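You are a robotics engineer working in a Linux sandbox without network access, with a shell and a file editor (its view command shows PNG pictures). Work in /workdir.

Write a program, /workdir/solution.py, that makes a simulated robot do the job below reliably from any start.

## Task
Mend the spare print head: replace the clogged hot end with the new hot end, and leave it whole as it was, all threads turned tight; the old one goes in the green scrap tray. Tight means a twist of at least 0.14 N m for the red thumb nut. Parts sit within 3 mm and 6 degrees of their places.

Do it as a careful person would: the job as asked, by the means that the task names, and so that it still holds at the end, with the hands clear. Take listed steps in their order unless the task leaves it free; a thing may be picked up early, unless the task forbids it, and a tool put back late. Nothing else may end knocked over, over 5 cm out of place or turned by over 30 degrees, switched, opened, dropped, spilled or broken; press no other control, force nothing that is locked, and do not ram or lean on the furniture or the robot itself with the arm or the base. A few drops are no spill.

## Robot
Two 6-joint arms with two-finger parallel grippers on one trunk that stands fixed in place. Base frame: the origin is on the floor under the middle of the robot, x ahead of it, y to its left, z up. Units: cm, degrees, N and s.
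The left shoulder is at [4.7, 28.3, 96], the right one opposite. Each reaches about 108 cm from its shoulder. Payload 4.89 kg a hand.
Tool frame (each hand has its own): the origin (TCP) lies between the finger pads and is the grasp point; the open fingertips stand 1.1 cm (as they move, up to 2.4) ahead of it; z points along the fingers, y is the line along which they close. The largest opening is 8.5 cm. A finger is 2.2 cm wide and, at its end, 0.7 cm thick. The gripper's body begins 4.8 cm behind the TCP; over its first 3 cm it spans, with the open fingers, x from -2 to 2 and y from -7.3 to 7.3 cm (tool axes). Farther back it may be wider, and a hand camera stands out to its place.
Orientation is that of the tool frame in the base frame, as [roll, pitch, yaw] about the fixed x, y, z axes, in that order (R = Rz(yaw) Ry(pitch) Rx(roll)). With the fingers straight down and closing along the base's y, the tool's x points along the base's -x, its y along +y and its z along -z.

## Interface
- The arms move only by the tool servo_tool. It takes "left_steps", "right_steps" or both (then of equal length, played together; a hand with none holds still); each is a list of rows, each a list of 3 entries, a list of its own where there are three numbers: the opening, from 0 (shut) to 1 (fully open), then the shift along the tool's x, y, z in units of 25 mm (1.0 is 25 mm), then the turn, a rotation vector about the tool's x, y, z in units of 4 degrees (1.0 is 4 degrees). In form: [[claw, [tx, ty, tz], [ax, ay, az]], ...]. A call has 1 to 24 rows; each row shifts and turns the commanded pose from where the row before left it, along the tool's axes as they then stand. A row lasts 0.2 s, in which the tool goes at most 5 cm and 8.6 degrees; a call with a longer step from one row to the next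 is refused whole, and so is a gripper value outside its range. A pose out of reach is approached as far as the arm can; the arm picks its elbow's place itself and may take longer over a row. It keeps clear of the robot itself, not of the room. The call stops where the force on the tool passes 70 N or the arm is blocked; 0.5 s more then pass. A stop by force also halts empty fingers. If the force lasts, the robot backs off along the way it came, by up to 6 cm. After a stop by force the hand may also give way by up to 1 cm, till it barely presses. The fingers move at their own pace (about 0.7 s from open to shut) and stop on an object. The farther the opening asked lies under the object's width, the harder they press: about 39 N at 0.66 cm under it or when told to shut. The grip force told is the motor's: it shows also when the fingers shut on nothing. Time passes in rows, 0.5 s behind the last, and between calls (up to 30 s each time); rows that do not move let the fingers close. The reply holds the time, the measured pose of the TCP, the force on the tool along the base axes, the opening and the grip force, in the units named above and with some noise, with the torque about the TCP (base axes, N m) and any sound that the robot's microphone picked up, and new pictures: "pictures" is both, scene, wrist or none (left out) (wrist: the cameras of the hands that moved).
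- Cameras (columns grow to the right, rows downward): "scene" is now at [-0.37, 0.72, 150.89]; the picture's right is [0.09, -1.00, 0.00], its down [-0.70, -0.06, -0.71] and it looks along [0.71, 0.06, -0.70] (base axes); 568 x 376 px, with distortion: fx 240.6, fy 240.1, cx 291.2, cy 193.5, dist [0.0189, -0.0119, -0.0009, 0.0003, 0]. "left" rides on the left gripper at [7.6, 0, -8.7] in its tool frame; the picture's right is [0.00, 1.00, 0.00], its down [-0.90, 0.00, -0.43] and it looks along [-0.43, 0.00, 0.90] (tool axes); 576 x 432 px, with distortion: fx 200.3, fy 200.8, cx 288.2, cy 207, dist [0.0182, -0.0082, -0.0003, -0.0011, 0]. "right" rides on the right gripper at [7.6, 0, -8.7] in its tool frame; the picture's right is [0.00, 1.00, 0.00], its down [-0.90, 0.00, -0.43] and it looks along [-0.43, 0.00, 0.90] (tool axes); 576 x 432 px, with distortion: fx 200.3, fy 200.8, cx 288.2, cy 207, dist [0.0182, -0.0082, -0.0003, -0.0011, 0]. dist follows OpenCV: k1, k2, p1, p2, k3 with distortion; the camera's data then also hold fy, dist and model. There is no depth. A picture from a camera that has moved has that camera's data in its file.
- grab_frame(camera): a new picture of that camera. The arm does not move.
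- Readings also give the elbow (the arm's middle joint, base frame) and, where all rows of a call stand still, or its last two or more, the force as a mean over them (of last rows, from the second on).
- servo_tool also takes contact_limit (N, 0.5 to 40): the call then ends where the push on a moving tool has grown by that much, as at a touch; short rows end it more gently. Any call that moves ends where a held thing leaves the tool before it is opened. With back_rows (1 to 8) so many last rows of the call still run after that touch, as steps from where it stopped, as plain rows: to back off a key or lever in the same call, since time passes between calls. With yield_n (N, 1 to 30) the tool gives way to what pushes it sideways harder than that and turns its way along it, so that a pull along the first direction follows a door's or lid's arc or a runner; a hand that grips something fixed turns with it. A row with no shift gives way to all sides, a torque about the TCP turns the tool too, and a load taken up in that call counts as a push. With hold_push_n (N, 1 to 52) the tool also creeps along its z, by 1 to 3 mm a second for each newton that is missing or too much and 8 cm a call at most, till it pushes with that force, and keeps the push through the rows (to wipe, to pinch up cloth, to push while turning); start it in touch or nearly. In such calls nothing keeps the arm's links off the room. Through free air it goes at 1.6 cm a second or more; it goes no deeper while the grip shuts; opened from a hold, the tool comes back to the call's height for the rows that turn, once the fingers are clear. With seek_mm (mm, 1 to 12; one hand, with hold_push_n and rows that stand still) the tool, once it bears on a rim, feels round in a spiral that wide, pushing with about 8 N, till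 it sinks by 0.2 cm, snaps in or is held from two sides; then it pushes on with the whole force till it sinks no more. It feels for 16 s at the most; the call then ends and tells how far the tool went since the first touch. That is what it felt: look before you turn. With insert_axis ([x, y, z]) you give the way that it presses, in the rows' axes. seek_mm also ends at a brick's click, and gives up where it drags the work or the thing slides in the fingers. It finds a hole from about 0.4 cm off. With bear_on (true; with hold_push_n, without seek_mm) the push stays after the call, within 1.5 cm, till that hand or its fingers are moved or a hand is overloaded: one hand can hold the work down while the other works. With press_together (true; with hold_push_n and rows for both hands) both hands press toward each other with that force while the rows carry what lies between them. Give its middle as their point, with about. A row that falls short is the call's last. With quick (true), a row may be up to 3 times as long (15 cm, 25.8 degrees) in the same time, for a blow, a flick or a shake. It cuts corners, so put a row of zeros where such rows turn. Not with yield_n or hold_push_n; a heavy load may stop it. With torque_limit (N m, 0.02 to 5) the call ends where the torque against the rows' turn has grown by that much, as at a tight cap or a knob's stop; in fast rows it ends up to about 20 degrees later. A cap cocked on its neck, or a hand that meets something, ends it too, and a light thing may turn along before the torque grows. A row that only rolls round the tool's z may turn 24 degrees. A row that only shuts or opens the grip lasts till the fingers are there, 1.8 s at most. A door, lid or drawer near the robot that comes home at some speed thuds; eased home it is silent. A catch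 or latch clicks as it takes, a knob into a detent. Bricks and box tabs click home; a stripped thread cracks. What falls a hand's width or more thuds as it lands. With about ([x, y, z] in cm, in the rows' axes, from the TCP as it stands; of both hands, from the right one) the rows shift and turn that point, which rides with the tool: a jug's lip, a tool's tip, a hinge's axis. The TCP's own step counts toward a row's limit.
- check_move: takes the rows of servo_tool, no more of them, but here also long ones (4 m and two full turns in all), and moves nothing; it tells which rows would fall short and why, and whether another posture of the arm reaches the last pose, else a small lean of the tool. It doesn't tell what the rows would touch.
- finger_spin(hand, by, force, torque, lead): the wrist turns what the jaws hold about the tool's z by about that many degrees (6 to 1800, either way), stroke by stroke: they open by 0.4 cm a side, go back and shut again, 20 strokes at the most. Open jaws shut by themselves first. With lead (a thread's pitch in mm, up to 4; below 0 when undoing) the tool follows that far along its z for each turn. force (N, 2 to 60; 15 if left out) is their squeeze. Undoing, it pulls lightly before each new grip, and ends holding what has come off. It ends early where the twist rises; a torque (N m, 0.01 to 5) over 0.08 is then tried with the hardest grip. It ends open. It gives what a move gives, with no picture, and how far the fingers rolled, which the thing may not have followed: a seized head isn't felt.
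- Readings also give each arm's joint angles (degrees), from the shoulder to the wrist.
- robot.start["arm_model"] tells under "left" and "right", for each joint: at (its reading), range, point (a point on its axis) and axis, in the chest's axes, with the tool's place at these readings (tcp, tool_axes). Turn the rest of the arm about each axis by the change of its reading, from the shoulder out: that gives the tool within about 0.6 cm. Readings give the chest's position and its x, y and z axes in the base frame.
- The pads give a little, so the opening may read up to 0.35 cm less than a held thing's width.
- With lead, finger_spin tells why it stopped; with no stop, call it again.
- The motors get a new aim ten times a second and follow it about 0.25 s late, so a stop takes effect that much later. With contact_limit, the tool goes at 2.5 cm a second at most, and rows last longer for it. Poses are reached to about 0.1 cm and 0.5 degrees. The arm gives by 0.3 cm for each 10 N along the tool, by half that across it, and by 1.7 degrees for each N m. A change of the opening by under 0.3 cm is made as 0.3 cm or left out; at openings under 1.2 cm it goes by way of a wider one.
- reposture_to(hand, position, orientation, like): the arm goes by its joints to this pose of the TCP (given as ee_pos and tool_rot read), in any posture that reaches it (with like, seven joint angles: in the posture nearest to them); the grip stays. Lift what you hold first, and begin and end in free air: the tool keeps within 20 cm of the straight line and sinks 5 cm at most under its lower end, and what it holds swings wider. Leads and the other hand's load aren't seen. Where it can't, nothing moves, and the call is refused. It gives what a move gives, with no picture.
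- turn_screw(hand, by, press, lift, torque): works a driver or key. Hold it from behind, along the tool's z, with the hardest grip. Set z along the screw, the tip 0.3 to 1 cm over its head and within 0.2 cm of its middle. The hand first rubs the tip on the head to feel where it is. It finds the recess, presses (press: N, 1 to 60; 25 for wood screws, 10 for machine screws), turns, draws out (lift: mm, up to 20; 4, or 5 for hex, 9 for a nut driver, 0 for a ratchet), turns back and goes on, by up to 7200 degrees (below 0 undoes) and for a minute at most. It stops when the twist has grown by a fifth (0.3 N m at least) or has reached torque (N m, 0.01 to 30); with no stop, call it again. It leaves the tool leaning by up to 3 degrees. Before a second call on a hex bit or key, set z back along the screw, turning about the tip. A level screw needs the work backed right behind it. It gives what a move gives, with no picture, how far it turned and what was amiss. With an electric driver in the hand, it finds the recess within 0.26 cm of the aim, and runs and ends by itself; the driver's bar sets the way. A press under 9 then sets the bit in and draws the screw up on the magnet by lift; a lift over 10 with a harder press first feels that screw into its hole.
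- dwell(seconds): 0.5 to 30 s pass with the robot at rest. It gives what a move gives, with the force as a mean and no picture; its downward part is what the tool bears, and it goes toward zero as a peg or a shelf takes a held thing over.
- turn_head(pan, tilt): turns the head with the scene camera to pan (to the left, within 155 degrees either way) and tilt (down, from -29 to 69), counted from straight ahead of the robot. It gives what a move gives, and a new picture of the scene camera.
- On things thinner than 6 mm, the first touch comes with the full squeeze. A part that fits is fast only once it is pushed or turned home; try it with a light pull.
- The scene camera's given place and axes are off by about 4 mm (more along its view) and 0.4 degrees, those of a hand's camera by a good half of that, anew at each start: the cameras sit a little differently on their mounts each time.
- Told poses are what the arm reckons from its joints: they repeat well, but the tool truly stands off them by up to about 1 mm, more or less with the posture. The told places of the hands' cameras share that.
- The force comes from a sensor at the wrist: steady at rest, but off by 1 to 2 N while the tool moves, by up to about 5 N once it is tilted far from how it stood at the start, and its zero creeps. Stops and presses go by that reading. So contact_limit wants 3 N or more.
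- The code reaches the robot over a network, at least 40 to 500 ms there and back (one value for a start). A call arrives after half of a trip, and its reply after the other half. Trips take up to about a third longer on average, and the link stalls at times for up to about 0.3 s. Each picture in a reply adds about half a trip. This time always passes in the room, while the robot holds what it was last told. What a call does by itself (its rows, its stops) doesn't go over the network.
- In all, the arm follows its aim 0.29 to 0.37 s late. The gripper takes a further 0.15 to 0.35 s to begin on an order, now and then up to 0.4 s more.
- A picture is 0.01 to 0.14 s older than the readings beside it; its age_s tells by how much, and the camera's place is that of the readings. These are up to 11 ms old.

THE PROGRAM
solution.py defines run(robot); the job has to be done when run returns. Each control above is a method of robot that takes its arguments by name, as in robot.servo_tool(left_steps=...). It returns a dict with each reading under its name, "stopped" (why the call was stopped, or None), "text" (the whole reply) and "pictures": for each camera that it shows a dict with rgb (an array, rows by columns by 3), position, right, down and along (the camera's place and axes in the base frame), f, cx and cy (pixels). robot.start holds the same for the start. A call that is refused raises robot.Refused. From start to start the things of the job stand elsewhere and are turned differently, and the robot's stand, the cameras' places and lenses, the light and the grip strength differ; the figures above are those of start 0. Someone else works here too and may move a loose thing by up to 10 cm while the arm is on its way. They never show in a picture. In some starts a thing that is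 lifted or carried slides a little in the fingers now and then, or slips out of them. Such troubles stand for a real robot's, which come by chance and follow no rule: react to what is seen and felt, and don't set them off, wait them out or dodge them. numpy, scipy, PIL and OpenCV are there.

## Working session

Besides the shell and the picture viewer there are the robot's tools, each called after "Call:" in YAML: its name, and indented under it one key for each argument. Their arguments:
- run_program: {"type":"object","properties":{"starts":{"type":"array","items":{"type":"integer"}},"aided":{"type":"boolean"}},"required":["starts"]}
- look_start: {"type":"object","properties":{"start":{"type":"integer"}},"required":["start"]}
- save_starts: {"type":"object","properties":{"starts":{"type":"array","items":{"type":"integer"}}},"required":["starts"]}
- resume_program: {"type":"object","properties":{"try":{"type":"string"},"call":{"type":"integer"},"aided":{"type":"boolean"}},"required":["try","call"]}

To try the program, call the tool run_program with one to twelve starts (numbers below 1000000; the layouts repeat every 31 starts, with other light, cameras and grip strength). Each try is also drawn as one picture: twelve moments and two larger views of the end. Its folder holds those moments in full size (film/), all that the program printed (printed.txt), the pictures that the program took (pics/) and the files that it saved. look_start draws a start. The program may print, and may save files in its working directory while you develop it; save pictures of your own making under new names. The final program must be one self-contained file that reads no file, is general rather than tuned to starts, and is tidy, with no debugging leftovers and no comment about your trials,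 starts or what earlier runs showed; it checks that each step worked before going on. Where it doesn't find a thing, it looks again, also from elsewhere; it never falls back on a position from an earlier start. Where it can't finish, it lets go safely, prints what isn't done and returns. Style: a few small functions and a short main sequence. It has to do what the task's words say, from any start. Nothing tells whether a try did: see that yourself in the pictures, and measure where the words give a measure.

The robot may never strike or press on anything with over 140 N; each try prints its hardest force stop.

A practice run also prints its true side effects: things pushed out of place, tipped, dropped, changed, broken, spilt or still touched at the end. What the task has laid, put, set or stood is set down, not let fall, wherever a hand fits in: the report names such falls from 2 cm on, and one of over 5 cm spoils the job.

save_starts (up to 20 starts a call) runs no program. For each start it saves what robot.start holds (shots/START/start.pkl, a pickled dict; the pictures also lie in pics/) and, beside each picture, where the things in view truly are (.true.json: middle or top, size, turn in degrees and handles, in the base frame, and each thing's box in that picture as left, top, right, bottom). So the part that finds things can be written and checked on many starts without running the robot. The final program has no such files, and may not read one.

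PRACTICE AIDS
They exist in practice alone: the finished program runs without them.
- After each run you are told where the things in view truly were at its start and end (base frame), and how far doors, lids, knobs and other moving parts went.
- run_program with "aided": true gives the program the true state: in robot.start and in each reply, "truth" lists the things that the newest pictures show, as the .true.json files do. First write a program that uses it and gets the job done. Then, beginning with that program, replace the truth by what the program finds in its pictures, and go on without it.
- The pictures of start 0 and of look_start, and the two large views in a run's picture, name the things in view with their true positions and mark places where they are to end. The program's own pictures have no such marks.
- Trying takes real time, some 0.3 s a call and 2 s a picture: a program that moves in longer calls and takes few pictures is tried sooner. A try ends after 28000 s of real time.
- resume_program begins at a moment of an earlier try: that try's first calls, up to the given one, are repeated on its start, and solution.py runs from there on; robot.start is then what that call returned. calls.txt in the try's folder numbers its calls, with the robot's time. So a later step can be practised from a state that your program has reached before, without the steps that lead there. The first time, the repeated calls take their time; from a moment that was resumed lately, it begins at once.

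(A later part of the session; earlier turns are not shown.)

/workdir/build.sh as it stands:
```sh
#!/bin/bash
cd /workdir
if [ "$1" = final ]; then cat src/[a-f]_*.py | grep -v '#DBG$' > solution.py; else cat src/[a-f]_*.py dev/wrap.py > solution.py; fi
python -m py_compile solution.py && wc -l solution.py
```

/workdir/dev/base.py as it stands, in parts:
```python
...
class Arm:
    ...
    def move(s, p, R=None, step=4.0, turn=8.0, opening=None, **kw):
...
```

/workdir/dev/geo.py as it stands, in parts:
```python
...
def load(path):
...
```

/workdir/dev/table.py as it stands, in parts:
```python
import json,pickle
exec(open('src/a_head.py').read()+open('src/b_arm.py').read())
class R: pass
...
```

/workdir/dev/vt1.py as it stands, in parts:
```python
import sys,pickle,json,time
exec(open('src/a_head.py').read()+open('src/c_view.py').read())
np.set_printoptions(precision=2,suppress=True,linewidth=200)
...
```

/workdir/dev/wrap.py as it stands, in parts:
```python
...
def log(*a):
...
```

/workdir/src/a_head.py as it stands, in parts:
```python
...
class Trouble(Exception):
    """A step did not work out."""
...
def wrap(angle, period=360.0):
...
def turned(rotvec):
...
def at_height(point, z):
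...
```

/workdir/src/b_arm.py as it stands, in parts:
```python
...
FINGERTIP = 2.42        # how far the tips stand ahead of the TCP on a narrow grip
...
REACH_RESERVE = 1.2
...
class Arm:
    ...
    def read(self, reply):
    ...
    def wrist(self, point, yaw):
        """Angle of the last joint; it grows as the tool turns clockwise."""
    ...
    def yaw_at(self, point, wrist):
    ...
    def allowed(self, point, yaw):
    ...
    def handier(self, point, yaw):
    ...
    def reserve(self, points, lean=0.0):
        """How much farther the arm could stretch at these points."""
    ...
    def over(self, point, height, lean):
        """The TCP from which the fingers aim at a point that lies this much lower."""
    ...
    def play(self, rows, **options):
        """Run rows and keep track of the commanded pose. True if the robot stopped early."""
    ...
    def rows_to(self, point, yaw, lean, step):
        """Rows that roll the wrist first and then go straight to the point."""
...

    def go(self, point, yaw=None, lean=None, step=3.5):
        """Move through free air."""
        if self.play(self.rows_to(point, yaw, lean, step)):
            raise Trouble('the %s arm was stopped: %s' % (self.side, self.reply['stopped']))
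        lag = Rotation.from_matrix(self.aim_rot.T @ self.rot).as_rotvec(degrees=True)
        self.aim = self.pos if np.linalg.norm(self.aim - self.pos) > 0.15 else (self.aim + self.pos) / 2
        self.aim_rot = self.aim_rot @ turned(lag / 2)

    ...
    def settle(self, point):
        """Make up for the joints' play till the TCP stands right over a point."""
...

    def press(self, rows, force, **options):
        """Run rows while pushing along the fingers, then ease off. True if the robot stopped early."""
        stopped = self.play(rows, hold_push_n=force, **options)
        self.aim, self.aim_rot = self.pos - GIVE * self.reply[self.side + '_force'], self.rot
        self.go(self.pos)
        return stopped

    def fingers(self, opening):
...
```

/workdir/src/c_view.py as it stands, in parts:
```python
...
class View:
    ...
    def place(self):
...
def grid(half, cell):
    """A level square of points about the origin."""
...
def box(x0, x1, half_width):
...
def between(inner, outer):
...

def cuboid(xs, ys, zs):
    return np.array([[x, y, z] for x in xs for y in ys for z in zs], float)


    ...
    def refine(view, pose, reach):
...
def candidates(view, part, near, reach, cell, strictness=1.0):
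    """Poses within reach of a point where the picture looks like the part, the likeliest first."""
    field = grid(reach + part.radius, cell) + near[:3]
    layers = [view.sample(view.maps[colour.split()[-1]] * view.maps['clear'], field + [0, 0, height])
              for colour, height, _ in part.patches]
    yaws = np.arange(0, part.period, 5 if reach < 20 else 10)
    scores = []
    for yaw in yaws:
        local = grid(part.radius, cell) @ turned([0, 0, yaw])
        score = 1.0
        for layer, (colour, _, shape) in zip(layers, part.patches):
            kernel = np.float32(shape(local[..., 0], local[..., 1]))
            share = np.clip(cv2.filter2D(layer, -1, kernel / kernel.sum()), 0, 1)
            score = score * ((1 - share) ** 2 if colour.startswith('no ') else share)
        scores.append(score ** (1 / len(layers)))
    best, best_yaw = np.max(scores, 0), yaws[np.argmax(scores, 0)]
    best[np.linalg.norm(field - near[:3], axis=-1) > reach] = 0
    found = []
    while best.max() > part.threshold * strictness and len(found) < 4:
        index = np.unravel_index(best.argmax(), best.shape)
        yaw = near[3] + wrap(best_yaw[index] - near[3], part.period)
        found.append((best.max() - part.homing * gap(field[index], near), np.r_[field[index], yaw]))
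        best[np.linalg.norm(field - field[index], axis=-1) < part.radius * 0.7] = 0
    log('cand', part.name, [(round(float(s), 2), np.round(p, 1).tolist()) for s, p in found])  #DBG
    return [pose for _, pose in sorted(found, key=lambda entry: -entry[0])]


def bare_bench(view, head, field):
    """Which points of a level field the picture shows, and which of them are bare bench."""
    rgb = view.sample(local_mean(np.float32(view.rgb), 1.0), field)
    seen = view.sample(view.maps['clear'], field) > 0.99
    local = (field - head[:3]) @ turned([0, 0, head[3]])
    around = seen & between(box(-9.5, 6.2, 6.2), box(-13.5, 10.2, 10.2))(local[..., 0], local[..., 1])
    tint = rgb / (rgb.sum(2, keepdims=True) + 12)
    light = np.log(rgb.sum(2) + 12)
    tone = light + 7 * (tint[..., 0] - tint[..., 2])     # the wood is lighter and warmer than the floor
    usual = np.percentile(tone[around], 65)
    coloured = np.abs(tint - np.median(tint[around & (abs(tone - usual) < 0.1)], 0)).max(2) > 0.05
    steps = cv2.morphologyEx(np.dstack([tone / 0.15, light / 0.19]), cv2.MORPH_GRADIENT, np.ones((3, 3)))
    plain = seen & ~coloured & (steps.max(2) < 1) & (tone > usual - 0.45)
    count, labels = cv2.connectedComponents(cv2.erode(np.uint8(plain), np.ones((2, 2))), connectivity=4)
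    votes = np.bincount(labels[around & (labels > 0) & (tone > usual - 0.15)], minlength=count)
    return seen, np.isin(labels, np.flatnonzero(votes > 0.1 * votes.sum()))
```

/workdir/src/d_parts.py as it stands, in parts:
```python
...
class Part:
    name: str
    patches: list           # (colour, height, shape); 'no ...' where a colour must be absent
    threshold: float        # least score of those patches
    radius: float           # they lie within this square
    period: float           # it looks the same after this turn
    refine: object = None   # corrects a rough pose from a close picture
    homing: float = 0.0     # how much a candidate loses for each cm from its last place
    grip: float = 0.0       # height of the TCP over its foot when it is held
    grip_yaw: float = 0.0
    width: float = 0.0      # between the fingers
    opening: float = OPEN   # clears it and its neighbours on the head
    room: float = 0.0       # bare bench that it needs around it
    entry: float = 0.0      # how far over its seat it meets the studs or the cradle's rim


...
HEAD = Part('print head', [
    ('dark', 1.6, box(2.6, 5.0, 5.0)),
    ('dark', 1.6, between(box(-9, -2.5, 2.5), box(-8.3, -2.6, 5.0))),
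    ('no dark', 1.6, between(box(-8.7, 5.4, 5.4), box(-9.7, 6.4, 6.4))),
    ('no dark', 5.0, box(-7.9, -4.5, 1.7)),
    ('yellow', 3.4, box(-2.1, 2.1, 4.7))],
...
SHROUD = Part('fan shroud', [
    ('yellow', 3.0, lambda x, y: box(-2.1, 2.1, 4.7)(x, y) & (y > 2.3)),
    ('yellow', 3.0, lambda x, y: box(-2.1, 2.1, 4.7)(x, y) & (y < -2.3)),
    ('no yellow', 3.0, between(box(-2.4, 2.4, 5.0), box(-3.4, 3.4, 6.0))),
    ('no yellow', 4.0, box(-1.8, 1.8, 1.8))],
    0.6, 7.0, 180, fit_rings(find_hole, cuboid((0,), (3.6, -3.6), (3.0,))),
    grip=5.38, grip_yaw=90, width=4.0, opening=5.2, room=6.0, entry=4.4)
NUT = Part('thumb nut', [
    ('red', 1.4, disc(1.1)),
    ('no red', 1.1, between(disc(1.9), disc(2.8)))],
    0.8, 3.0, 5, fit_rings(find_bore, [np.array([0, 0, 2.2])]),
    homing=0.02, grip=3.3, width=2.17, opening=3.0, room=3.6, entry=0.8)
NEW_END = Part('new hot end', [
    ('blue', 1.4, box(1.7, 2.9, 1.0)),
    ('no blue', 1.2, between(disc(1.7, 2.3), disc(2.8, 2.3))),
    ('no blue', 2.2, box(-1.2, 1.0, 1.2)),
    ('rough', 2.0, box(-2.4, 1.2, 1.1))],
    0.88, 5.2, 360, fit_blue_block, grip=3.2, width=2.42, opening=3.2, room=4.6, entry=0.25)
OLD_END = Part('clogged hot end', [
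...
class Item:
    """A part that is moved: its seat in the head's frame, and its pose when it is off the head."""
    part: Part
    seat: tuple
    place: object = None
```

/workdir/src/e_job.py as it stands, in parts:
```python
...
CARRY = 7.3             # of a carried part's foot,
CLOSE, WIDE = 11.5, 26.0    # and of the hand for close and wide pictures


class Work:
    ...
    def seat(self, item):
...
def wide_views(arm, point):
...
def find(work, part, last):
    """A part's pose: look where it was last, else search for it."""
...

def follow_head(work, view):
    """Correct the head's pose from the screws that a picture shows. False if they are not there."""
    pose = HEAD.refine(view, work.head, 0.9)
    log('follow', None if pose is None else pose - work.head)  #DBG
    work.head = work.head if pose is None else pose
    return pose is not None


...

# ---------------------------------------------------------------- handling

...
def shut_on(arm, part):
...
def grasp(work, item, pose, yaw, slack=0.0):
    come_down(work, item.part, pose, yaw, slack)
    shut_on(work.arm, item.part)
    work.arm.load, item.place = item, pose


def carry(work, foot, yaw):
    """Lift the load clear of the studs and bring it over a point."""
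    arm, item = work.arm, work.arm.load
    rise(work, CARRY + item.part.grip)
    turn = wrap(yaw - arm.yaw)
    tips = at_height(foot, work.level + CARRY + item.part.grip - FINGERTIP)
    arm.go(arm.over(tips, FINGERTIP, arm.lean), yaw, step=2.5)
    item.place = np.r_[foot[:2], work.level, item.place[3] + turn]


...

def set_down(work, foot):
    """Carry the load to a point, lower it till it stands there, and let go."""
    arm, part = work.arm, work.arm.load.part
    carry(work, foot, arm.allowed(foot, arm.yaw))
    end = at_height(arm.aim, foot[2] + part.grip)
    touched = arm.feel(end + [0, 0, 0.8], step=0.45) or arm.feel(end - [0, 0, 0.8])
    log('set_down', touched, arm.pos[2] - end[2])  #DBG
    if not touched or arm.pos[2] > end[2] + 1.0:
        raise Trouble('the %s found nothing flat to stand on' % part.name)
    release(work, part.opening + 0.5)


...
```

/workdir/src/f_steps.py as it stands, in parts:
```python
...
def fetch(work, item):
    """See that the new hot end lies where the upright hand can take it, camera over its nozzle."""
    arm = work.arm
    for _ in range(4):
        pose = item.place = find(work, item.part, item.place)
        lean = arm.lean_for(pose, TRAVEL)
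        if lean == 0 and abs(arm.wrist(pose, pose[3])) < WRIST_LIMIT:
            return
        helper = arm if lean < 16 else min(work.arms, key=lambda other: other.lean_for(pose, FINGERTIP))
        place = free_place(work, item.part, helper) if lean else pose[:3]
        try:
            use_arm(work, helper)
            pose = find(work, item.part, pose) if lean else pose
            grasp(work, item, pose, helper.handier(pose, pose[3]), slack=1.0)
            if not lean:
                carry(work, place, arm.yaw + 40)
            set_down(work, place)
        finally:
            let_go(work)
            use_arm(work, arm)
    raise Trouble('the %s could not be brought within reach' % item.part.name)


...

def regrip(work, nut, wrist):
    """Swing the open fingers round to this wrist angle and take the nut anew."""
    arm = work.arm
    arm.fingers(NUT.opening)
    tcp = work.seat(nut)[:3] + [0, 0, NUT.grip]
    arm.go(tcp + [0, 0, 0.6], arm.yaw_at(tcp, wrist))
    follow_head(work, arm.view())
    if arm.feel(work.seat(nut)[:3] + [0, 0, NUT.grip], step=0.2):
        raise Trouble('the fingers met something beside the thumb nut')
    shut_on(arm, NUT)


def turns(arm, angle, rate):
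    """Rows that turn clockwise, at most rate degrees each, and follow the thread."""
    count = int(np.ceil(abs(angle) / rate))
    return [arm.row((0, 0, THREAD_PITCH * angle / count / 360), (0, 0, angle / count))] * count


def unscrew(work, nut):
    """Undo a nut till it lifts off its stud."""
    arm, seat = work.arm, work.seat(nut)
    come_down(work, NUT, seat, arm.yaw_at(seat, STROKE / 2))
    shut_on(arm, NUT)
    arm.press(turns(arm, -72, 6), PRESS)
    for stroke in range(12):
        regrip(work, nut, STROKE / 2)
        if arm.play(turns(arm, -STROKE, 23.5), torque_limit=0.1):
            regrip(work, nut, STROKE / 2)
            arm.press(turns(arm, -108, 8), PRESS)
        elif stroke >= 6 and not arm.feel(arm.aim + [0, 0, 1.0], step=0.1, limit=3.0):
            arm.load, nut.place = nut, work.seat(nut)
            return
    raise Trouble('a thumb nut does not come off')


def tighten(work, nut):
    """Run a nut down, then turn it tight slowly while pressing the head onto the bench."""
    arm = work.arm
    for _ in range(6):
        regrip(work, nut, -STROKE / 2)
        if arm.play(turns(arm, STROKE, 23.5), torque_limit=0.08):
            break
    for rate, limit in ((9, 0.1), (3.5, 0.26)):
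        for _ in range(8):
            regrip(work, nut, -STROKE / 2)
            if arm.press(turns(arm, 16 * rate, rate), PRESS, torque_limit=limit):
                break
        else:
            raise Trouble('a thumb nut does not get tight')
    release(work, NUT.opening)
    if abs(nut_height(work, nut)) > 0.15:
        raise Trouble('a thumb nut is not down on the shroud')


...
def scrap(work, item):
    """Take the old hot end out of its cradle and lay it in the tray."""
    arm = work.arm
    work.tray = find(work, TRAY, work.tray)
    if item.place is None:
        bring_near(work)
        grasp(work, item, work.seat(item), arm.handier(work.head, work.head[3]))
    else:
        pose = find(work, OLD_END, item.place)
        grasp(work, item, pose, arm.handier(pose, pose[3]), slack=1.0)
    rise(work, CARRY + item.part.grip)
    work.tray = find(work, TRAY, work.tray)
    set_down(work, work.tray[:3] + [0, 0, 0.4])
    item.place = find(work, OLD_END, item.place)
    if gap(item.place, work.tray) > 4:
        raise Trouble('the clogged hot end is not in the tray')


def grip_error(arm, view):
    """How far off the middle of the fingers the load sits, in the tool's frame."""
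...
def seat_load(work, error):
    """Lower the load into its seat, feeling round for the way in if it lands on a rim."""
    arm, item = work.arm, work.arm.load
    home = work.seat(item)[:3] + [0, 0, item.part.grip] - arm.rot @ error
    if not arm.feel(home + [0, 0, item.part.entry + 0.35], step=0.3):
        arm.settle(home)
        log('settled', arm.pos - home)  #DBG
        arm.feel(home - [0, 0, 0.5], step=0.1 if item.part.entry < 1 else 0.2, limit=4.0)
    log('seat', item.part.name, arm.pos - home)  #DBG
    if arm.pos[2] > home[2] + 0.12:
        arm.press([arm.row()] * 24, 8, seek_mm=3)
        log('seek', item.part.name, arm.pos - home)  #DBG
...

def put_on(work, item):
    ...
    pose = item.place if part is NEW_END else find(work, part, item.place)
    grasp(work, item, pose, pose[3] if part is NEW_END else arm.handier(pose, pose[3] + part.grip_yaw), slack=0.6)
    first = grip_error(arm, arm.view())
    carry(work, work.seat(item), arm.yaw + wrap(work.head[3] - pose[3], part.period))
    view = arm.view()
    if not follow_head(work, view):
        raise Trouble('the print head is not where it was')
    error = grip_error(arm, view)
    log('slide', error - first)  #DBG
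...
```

```bash
cd /workdir; cut -c1-62 runs/013_start1/printed.txt | head -70
```

```text
still 3.2 [ 0.01  0.   -0.02] [0.1 0.  0. ] [ 0.1  1.  -0.5] [
still 4.3 [ 0.01  0.   -0.01] [0.1 0.  0. ] [ 0.1  0.6 -0.2] [
z.05 5.3 [0.01 0.   0.04] [0.1 0.  0. ] [ 0.   0.6 -0.4] [-0.0
z.05 6.3 [ 0.02 -0.04 -0.03] [0.1 0.  0. ] [-0.3  1.   0.1] [-
z.05 7.4 [ 0.01 -0.04  0.03] [0.1 0.  0. ] [-0.4  0.8  0.2] [-
z.05 8.4 [ 0.01  0.   -0.01] [0.1 0.  0. ] [-0.7  0.5 -0.1] [-
z.05 9.4 [0.01 0.   0.04] [0.1 0.  0. ] [-0.4  0.6 -0.1] [-0.0
z.05 10.5 [ 0.01 -0.01 -0.02] [0.1 0.  0. ] [-0.7  0.5 -0.4] [
z.05 11.5 [ 0.01 -0.02  0.03] [0.1 0.  0. ] [-0.6  0.3 -0.2] [
z.05 12.6 [ 0.01  0.   -0.  ] [0.1 0.  0. ] [-0.8 -0.4 -0.4] [
z.05 13.6 [0.01 0.   0.05] [0.1 0.  0. ] [-0.8 -0.4 -0.7] [ 0.
z.05 14.6 [ 0.03 -0.01  0.01] [0.1 0.  0. ] [-0.3 -0.3 -0.4] [
z.2 15.7 [ 0.    0.01 -0.  ] [0.1 0.  0. ] [ 0.1  0.6 -0.5] [-
z.2 16.7 [ 0.02  0.   -0.  ] [0.1 0.  0. ] [ 0.   1.  -0.7] [-
z.2 17.7 [ 0.02 -0.01 -0.02] [0.1 0.  0. ] [ 0.4  1.2 -0.1] [-
z.2 18.8 [-0.01  0.02 -0.03] [0.1 0.  0. ] [0.1 0.5 0.1] [-0.0
z.2 19.8 [ 0.01  0.02 -0.04] [0.1 0.  0. ] [ 0.3  0.6 -0.1] [-
z.2 20.9 [ 0.01  0.01 -0.04] [0.1 0.  0. ] [-0.4 -0.3  0.5] [ 
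z.2 21.9 [ 0.    0.   -0.01] [0.1 0.  0. ] [ 0.1  0.  -0.2] [-
z.2 22.9 [ 0.    0.02 -0.01] [0.1 0.  0. ] [ 0.5 -0.5 -1.3] [0
z.1x5 24.8 [ 0.    0.02 -0.01] [0.1 0.  0. ] [-0.1  0.5 -0.6] 
z.1x5 26.6 [ 0.02 -0.02  0.01] [0.1 0.  0. ] [0.  0.7 0.1] [-0
z.1x5 28.5 [ 0.02 -0.01  0.01] [0.1 0.  0. ] [ 0.3  0.3 -0.6] 
z.1x5 30.3 [ 0.01 -0.02 -0.01] [0.1 0.  0. ] [ 0.7 -0.1 -0.2] 
z.1x5 32.1 [ 0.01 -0.02  0.01] [0.1 0.  0. ] [ 0.3  0.5 -0.7] 
z.1x5 34.0 [ 0.02  0.01 -0.02] [0.1 0.  0. ] [ 0.1  0.6 -0.4] 
z-.1x10 36.8 [-0.01  0.02 -0.04] [0.1 0.  0. ] [ 0.4  0.8 -0.7
z-.1x10 39.7 [ 0.01  0.01 -0.05] [0.1 0.  0. ] [ 0.3  0.5 -0.8
z-.1x10 42.5 [-0.02  0.02  0.  ] [0.1 0.  0. ] [ 0.3 -0.2 -1.7
z-.1x10 45.3 [ 0.05 -0.05 -0.01] [0.1 0.  0. ] [ 0.   0.2 -1.5
z-.1x10 48.2 [ 0.04 -0.02  0.01] [0.1 0.  0. ] [ 0.   1.1 -1.4
z-.1x10 51.0 [ 0.06 -0.03  0.  ] [0.1 0.  0. ] [ 0.2  0.7 -0.6
x+-.03 52.1 [ 0.09 -0.03 -0.01] [0.1 0.  0. ] [ 0.1  0.7 -0.9]
x+-.03 53.1 [ 0.06 -0.03 -0.01] [0.1 0.  0. ] [ 0.1  0.8 -0.9]
x+-.03 54.1 [ 0.09 -0.03 -0.01] [0.1 0.  0. ] [ 0.2  0.7 -1.2]
x+-.03 55.2 [ 0.06 -0.03 -0.01] [0.1 0.  0. ] [ 0.2  0.9 -1. ]
x+-.03 56.2 [ 0.09 -0.03 -0.01] [0.1 0.  0. ] [ 0.1  0.6 -1. ]
x+-.03 57.2 [ 0.06 -0.03 -0.01] [0.1 0.  0. ] [ 0.1  0.6 -1.2]
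y.03 58.3 [ 0.06 -0.06 -0.01] [0.1 0.  0. ] [-0.1  0.5 -1.1] [
y.03 59.3 [ 0.06 -0.09 -0.01] [0.1 0.  0. ] [-0.1  0.7 -1. ] [
y.03 60.4 [ 0.04 -0.01 -0.01] [-0.  0.  0.] [ 0.   1.  -0.7] [
y.03 61.4 [ 0.04 -0.04 -0.01] [0.1 0.  0. ] [-0.2  0.7 -1.1] [
y.03 62.4 [ 0.04 -0.07 -0.01] [0.1 0.  0. ] [ 0.   0.5 -1.2] [
y.03 63.5 [ 0.04 -0.02  0.  ] [-0.  0.  0.] [-0.5  0.  -0.7] [
x+-2 64.5 [ 0.03 -0.03  0.04] [ 0.1 -0.1  0. ] [ 0.4  0.4 -1.4
x+-2 65.6 [ 0.02 -0.02 -0.03] [-0.   0.1  0. ] [-0.5  0.2 -0.9
x+-2 66.6 [ 0.02 -0.03  0.03] [ 0.1 -0.1  0. ] [ 0.2  0.2 -1.1
x+-2 67.6 [ 0.02 -0.02  0.01] [-0.   0.1  0. ] [ 0.   0.3 -0.4
x+-2 68.7 [ 0.04 -0.02 -0.03] [ 0.1 -0.1  0. ] [ 0.5  0.4 -0.7
x+-2 69.7 [ 0.02 -0.01  0.01] [-0.   0.1  0. ] [ 0.1  0.4 -1.6
r120 71.8 [ 0.04 -0.01  0.  ] [0.05 0.09 0.1 ] [ 0.6  0.3 -0.6
r120 73.8 [0.03 0.   0.  ] [ 0.1 -0.1 -0.1] [ 0.7  0.7 -0.7] [
r120 75.9 [0.04 0.   0.01] [-0.04  0.14 -0.2 ] [ 0.4  0.2 -0.7
r120 78.0 [0.04 0.02 0.01] [ 0.1 -0.1  0.1] [ 0.4  0.4 -1.2] [
r120 80.0 [0.03 0.02 0.03] [-0.12  0.19 -0.  ] [ 0.4  1.5 -1. 
r120 82.1 [ 0.04 -0.03  0.01] [ 0.1 -0.2 -0.2] [ 0.3  0.7 -1.1
z.1x5 cl 83.9 [ 0.05 -0.04 -0.03] [-0.  -0.2 -0.2] [ 0.8  0.7 
z.1x5 cl 85.8 [ 0.06 -0.02  0.  ] [-0.  -0.2 -0.2] [ 0.   0.3 
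z.1x5 cl 87.6 [ 0.05 -0.01  0.  ] [-0.  -0.2 -0.2] [ 0.6  0.4 
z.1x5 cl 89.4 [ 0.06 -0.02 -0.01] [-0.  -0.2 -0.2] [-0.5 -0.6 
z.1x5 cl 91.3 [ 0.05 -0.02  0.01] [-0.  -0.2 -0.2] [ 0.1  0.7 
z.1x5 cl 93.1 [ 0.06 -0.02  0.  ] [-0.  -0.2 -0.2] [0.7 0.6 0.
```

```bash
cd /workdir; python - <<'EOF'
p='src/b_arm.py'; s=open(p).read()
i=s.index('    def go(self'); j=s.index('    def press(self')
s=s[:i]+'''    def move(self, rows, **options):
        """Run rows, and take what the tool then stands off its aim into account for the next move."""
        stopped = self.play(rows, **options)
        lag = Rotation.from_matrix(self.aim_rot.T @ self.rot).as_rotvec(degrees=True)
        self.aim = self.pos if np.linalg.norm(self.aim - self.pos) > 0.15 else (self.aim + self.pos) / 2
        self.aim_rot = self.aim_rot @ turned(lag / 2)
        return stopped

    def go(self, point, yaw=None, lean=None, step=3.5):
        """Move through free air."""
        if self.move(self.rows_to(point, yaw, lean, step)):
            raise Trouble('the %s arm was stopped: %s' % (self.side, self.reply['stopped']))

    def feel(self, point, step=0.12, limit=3.5):
        """Move gently. True if something was touched on the way."""
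        return self.move(self.rows_to(point, None, None, step), contact_limit=limit)

'''+s[j:]
open(p,'w').write(s)

p='src/d_parts.py'; s=open(p).read()
s=s.replace("    room: float = 0.0       # bare bench that it needs around it\n","    room: object = None     # the bench that it covers, with the fingers round it\n")
s=s.replace("room=6.0,","room=box(-3.6, 3.6, 4.7),").replace("grip=3.3, width=2.17, opening=3.0, room=3.6,","grip=3.3, grip_yaw=90, width=2.17, opening=3.0, room=box(-2.6, 2.6, 1.4),").replace("room=4.6","room=box(-3.7, 3.7, 2.7)")
s=s.replace("    place: object = None\n","    place: object = None\n    lean: float = 0.0       # of the fingers that hold it\n")
open(p,'w').write(s)

p='src/c_view.py'; s=open(p).read()
s=s.replace('''def cuboid(''','''def covered(shape, pose, field):
    """Which points of a field a shape covers at this pose."""
    local = (field - pose[:3]) @ turned([0, 0, pose[3]])
    return shape(local[..., 0], local[..., 1])


def cuboid(''')
s=s.replace('''        local = grid(part.radius, cell) @ turned([0, 0, yaw])
''','').replace("np.float32(shape(local[..., 0], local[..., 1]))","np.float32(covered(shape, [0, 0, 0, yaw], grid(part.radius, cell)))")
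s=s.replace('''    local = (field - head[:3]) @ turned([0, 0, head[3]])
    around = seen & between(box(-9.5, 6.2, 6.2), box(-13.5, 10.2, 10.2))(local[..., 0], local[..., 1])''','''    around = seen & covered(between(box(-9.5, 6.2, 6.2), box(-13.5, 10.2, 10.2)), head, field)''')
open(p,'w').write(s)

p='src/e_job.py'; s=open(p).read()
i=s.index('def follow_head'); j=s.index('# ---------------------------------------------------------------- handling')
s=s[:i]+'''def free_bench(work, field):
    """Which points of a field most pictures show as bare bench."""
    seen, bare = np.sum([bare_bench(view, work.head, field) for view in wide_views(work.arm, work.head)], 0)
    _, labels, stats, _ = cv2.connectedComponentsWithStats(np.uint8(2 * bare <= seen))
    stain = stats[labels, cv2.CC_STAT_AREA] * MAP_CELL ** 2 < 5
    return ((labels == 0) | stain) & ~covered(box(-9.0, 5.7, 6.0), work.head, field)


def best_place(work, part, field, free, usable, yaws):
    """The pose close to the head that leaves the most room round a part, and that room."""
    room = cv2.distanceTransform(np.pad(np.uint8(free), 1), cv2.DIST_L2, 5)[1:-1, 1:-1] * MAP_CELL
    usable = usable & (work.arm.reserve(field + [0, 0, CARRY + part.grip]) > REACH_RESERVE + 0.5)
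    margin = usable * np.array([
        cv2.erode(room, np.uint8(covered(part.room, [0, 0, 0, yaw], grid(6, MAP_CELL)))) for yaw in yaws])
    merit = (40 * np.minimum(margin, 0.9) + 8 * np.minimum(margin, 1.8) + 2 * np.minimum(margin, 3)
             - np.linalg.norm(field - work.head[:3], axis=-1))
    index = np.unravel_index(merit.argmax(), merit.shape)
    log('place', part.name, field[index[1:]], yaws[index[0]], margin[index])  #DBG
    return np.r_[field[index[1:]], yaws[index[0]]], margin[index]


def free_place(work, part, helper=None, yaw=None):
    """A pose on bare bench for a part, within reach and out of the way of the big shroud."""
    field = grid(30, MAP_CELL) + work.head[:3]
    free = free_bench(work, field)
    usable = (helper or work.arm).reserve(field + [0, 0, CARRY + part.grip], 12) > REACH_RESERVE
    yaws = work.arm.yaw_at(work.head, np.arange(30, 151, 20))
    if part is not SHROUD and work.shroud.place is None:
        pose, _ = best_place(work, SHROUD, field, free, True, yaws)
        free &= ~covered(SHROUD.room, pose, field)
    pose, margin = best_place(work, part, field, free, usable, yaws if yaw is None else [yaw])
    if margin < 0.25:
        raise Trouble('there is no free place for the ' + part.name)
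    return pose


'''+s[j:]
s=s.replace("# and of the hand for close and wide pictures\n","# and of the hand for close and wide pictures\nMAP_CELL = 0.3\n")
s=s.replace("    work.arm.load, item.place = item, pose\n","    work.arm.load, item.place, item.lean = item, pose, work.arm.lean\n")
s=s.replace("    arm.go(arm.over(tips, FINGERTIP, arm.lean), yaw, step=2.5)","    arm.go(arm.over(tips, FINGERTIP, item.lean), yaw, item.lean, step=2.5)")
s=s.replace('''def set_down(work, foot):
    """Carry the load to a point, lower it till it stands there, and let go."""
    arm, part = work.arm, work.arm.load.part
    carry(work, foot, arm.allowed(foot, arm.yaw))
    end = at_height(arm.aim, foot[2] + part.grip)''','''def set_down(work, pose):
    """Carry the load to a pose, lower it till it stands there, and let go."""
    arm, part = work.arm, work.arm.load.part
    carry(work, pose, arm.allowed(pose, arm.yaw) if arm.load.lean else arm.handier(pose, pose[3] + part.grip_yaw))
    end = at_height(arm.aim, pose[2] + part.grip)''')
open(p,'w').write(s)

p='src/f_steps.py'; s=open(p).read()
s=s.replace("place = free_place(work, item.part, helper) if lean else pose[:3]","place = free_place(work, item.part, helper, pose[3] if lean else None)")
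s=s.replace("""            pose = find(work, item.part, pose) if lean else pose
""","""            pose = find(work, item.part, pose)
""").replace("""            if not lean:
                carry(work, place, arm.yaw + 40)
""","")
i=s.index('def regrip'); j=s.index('def turns')
s=s[:i]+'''def regrip(arm, tcp, wrist):
    """Swing the open fingers round to this wrist angle and take the nut anew."""
    arm.fingers(NUT.opening)
    arm.go(tcp, arm.yaw_at(tcp, wrist))
    shut_on(arm, NUT)


'''+s[j:]
s=s.replace("regrip(work, nut, ","regrip(arm, tcp, ")
s=s.replace("""    shut_on(arm, NUT)
    arm.press(turns(arm, -72""","""    tcp = seat[:3] + [0, 0, NUT.grip]
    shut_on(arm, NUT)
    arm.press(turns(arm, -72""")
s=s.replace("arm.load, nut.place = nut, work.seat(nut)","arm.load, nut.place, nut.lean = nut, np.r_[seat[:3], arm.yaw - NUT.grip_yaw], 0")
s=s.replace('''onto the bench."""
    arm = work.arm
''','''onto the bench."""
    arm = work.arm
    tcp = at_height(arm.pos, work.seat(nut)[2] + NUT.grip)
''')
s=s.replace("set_down(work, work.tray[:3] + [0, 0, 0.4])","set_down(work, work.tray + [0, 0, 0.4, 0])")
s=s.replace("""        arm.settle(home)
""","")
s=s.replace('''    grasp(work, item, pose, pose[3] if part is NEW_END else arm.handier(pose, pose[3] + part.grip_yaw), slack=0.6)
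    first = grip_error(arm, arm.view())
    carry(work, work.seat(item), arm.yaw + wrap(work.head[3] - pose[3], part.period))
    view = arm.view()
    if not follow_head(work, view):
        raise Trouble('the print head is not where it was')
''','''    seat = work.seat(item)
    turn = min((0,) if part is NEW_END else (90, -90), key=lambda angle: max(
        abs(arm.wrist(place, place[3] + angle)) for place in (pose, seat)))
    grasp(work, item, pose, pose[3] + turn, slack=0.6)
    first = grip_error(arm, arm.view())
    carry(work, seat, seat[3] + turn)
    view = arm.view()
    head = HEAD.refine(view, work.head, 0.9)
    log('follow', None if head is None else head - work.head)  #DBG
    if head is None:
        raise Trouble('the print head is not where it was')
    work.head = head
''')
open(p,'w').write(s)
EOF
./build.sh
```

```text
1027 solution.py
```

Call:
run_program:
  starts: [0,9,23]
  aided: true

```text
start 0: the program ran to its end; ended at 809 s after 371 calls; force stops 0; side effects: none; picture: runs/023_start0/film.png
truly, at the start (base frame, cm): spare print head middle [74.9, -3.9, 83.0], turned -62.0 degrees; new hot end middle [87.7, -9.8, 81.1], turned 175.0 degrees; fan shroud middle [75.7, -5.4, 83.6], turned -62.0 degrees; red thumb nut middle [72.5, -7.1, 85.7], turned -62.0 degrees; red thumb nut middle [78.8, -3.7, 85.7], turned -62.0 degrees; clogged hot end middle [75.9, -5.9, 83.0], turned -62.0 degrees; green scrap tray top [61.5, 11.3, 80.4], turned -45.0 degrees; cross screwdriver middle [62.9, 46.0, 92.5], turned 39.0 degrees; green scrap tray middle [61.5, 11.3, 81.1], turned -45.0 degrees; red spare gear middle [70.7, 26.2, 80.7], turned -5.0 degrees; blue spare gear middle [77.1, 24.7, 80.7], turned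 -25.0 degrees; yellow spare gear middle [77.8, 18.4, 80.7], turned -45.0 degrees; yellow filament offcut middle [77.9, 29.9, 80.1], turned -37.0 degrees; dryer heat dial middle [88.8, 21.7, 84.2], turned to 0.0 degrees (shut 0.0, open 240.0); wiping cloth middle [45.5, 62.2, 91.3], its own corners [[28.5, 62.5, 91.3], [44.6, 45.6, 91.4], [61.7, 61.8, 91.3], [45.6, 78.6, 91.3]], 100% lying open; printed case lid middle [85.9, 12.4, 80.8], turned -41.0 degrees
truly, at the end (base frame, cm): spare print head middle [75.6, -3.4, 83.0], turned -66.0 degrees; new hot end middle [76.5, -5.4, 83.0], turned -66.0 degrees; fan shroud middle [76.3, -4.9, 83.6], turned -67.0 degrees; red thumb nut middle [72.9, -6.4, 85.7], turned 122.0 degrees; red thumb nut middle [79.5, -3.5, 85.7], turned -89.0 degrees; clogged hot end middle [61.9, 11.0, 81.5], turned -45.0 degrees; green scrap tray top [61.5, 11.3, 80.4], turned -45.0 degrees; cross screwdriver middle [62.9, 46.0, 92.5], turned 39.0 degrees; wiping cloth middle [45.5, 62.2, 91.3], its own corners [[28.5, 62.5, 91.3], [44.6, 45.6, 91.4], [61.7, 61.8, 91.3], [45.6, 78.6, 91.3]], 100% lying open
truly, parts that move: dryer heat dial turns from 0 (shut) to 240 (open) degrees: 0 at the start, 0 to 0 on the way, 0 at the end; dryer start button slides from 0 (shut) to 2 (open) mm: -0 at the start, -0 to -0 on the way, -0 at the end
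screw on: the thumb nut does not go into its seat
screw on: the thumb nut does not go into its seat
calls 371 time 809.4 cpu 21

start 9: the program ran to its end; ended at 871 s after 393 calls; force stops 0; side effects: none; picture: runs/023_start9/film.png
truly, at the start (base frame, cm): spare print head middle [82.6, 3.7, 83.0], turned -50.0 degrees; new hot end middle [95.5, -9.6, 81.1], turned -176.0 degrees; fan shroud middle [83.6, 2.5, 83.6], turned -50.0 degrees; red thumb nut middle [80.9, 0.2, 85.7], turned -50.0 degrees; red thumb nut middle [86.4, 4.8, 85.7], turned -50.0 degrees; green scrap tray top [65.1, 14.8, 80.4], turned -45.0 degrees; cross screwdriver middle [66.5, 49.5, 92.5], turned 39.0 degrees; green scrap tray middle [65.1, 14.8, 81.1], turned -45.0 degrees; red spare gear middle [74.2, 29.7, 80.7], turned -5.0 degrees
truly, at the end (base frame, cm): spare print head middle [82.3, 3.9, 83.0], turned -47.0 degrees; new hot end middle [83.8, 2.2, 83.0], turned -47.0 degrees; fan shroud middle [83.5, 2.6, 83.6], turned -47.0 degrees; red thumb nut middle [80.8, 0.2, 85.7], turned -153.0 degrees; red thumb nut middle [86.1, 5.1, 85.7], turned -157.0 degrees; clogged hot end middle [65.4, 14.4, 81.5], turned -45.0 degrees; green scrap tray top [65.1, 14.8, 80.4], turned -45.0 degrees; cross screwdriver middle [66.5, 49.5, 92.5], turned 39.0 degrees; wiping cloth middle [49.1, 65.8, 91.3], its own corners [[32.0, 66.0, 91.3], [48.1, 49.2, 91.4], [65.2, 65.4, 91.3], [49.1, 82.2, 91.3]], 100% lying open
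truly, parts that move: dryer start button slides from 0 (shut) to 2 (open) mm: -0 at the start, -0 to -0 on the way, -0 at the end; dryer heat dial turns from 0 (shut) to 240 (open) degrees: 0 at the start, 0 to 0 on the way, 0 at the end
take off: the fan shroud slipped out of the fingers
put on: the new hot end slipped out of the fingers
put on: there is no free place for the new hot end
put on: the new hot end is not seen between the fingers
calls 393 time 870.4 cpu 29

start 23: the program ran to its end; ended at 554 s after 277 calls; force stops 0; side effects: none; picture: runs/023_start23/film.png
truly, at the start (base frame, cm): spare print head middle [83.8, 7.3, 83.0], turned -11.0 degrees; new hot end middle [96.9, -6.7, 81.1], turned 0.0 degrees; fan shroud middle [85.4, 7.0, 83.6], turned -11.0 degrees; red thumb nut middle [84.7, 3.5, 85.7], turned -11.0 degrees; red thumb nut middle [86.1, 10.6, 85.7], turned -11.0 degrees; clogged hot end middle [86.0, 6.9, 83.0], turned -11.0 degrees; green scrap tray top [68.6, 18.4, 80.4], turned -45.0 degrees; green scrap tray middle [68.6, 18.4, 81.1], turned -45.0 degrees; cross screwdriver middle [70.0, 53.0, 92.5], turned 39.0 degrees; red spare gear middle [77.8, 33.2, 80.7], turned -5.0 degrees; blue spare gear middle [84.1, 31.8, 80.7], turned -25.0 degrees; yellow spare gear middle [84.9, 25.5, 80.7], turned -45.0 degrees
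truly, at the end (base frame, cm): spare print head middle [83.6, 7.0, 83.0], turned 8.0 degrees; new hot end middle [85.9, 7.3, 83.0], turned 8.0 degrees; fan shroud middle [81.6, -3.3, 82.0], turned 95.0 degrees; red thumb nut middle [78.8, 22.6, 81.1], turned 61.0 degrees; red thumb nut middle [72.4, 0.8, 81.1], turned 80.0 degrees; clogged hot end middle [68.9, 18.0, 81.5], turned -45.0 degrees; green scrap tray top [68.6, 18.4, 80.4], turned -45.0 degrees; cross screwdriver middle [70.0, 53.0, 92.5], turned 39.0 degrees; wiping cloth middle [52.6, 69.3, 91.3], its own corners [[35.5, 69.5, 91.3], [51.6, 52.7, 91.4], [68.8, 68.9, 91.3], [52.7, 85.7, 91.3]], 100% lying open
truly, parts that move: dryer heat dial turns from 0 (shut) to 240 (open) degrees: 0 at the start, 0 to 0 on the way, 0 at the end; dryer start button slides from 0 (shut) to 2 (open) mm: -0 at the start, -0 to -0 on the way, -0 at the end
put on: the fingers did not shut on the motor
put on: the fingers did not shut on the motor
put on: the fingers did not shut on the motor
put on: the fingers did not shut on the motor
Not done: ['put_on', 'screw_on', 'screw_on']
calls 277 time 553.6 cpu 33
```

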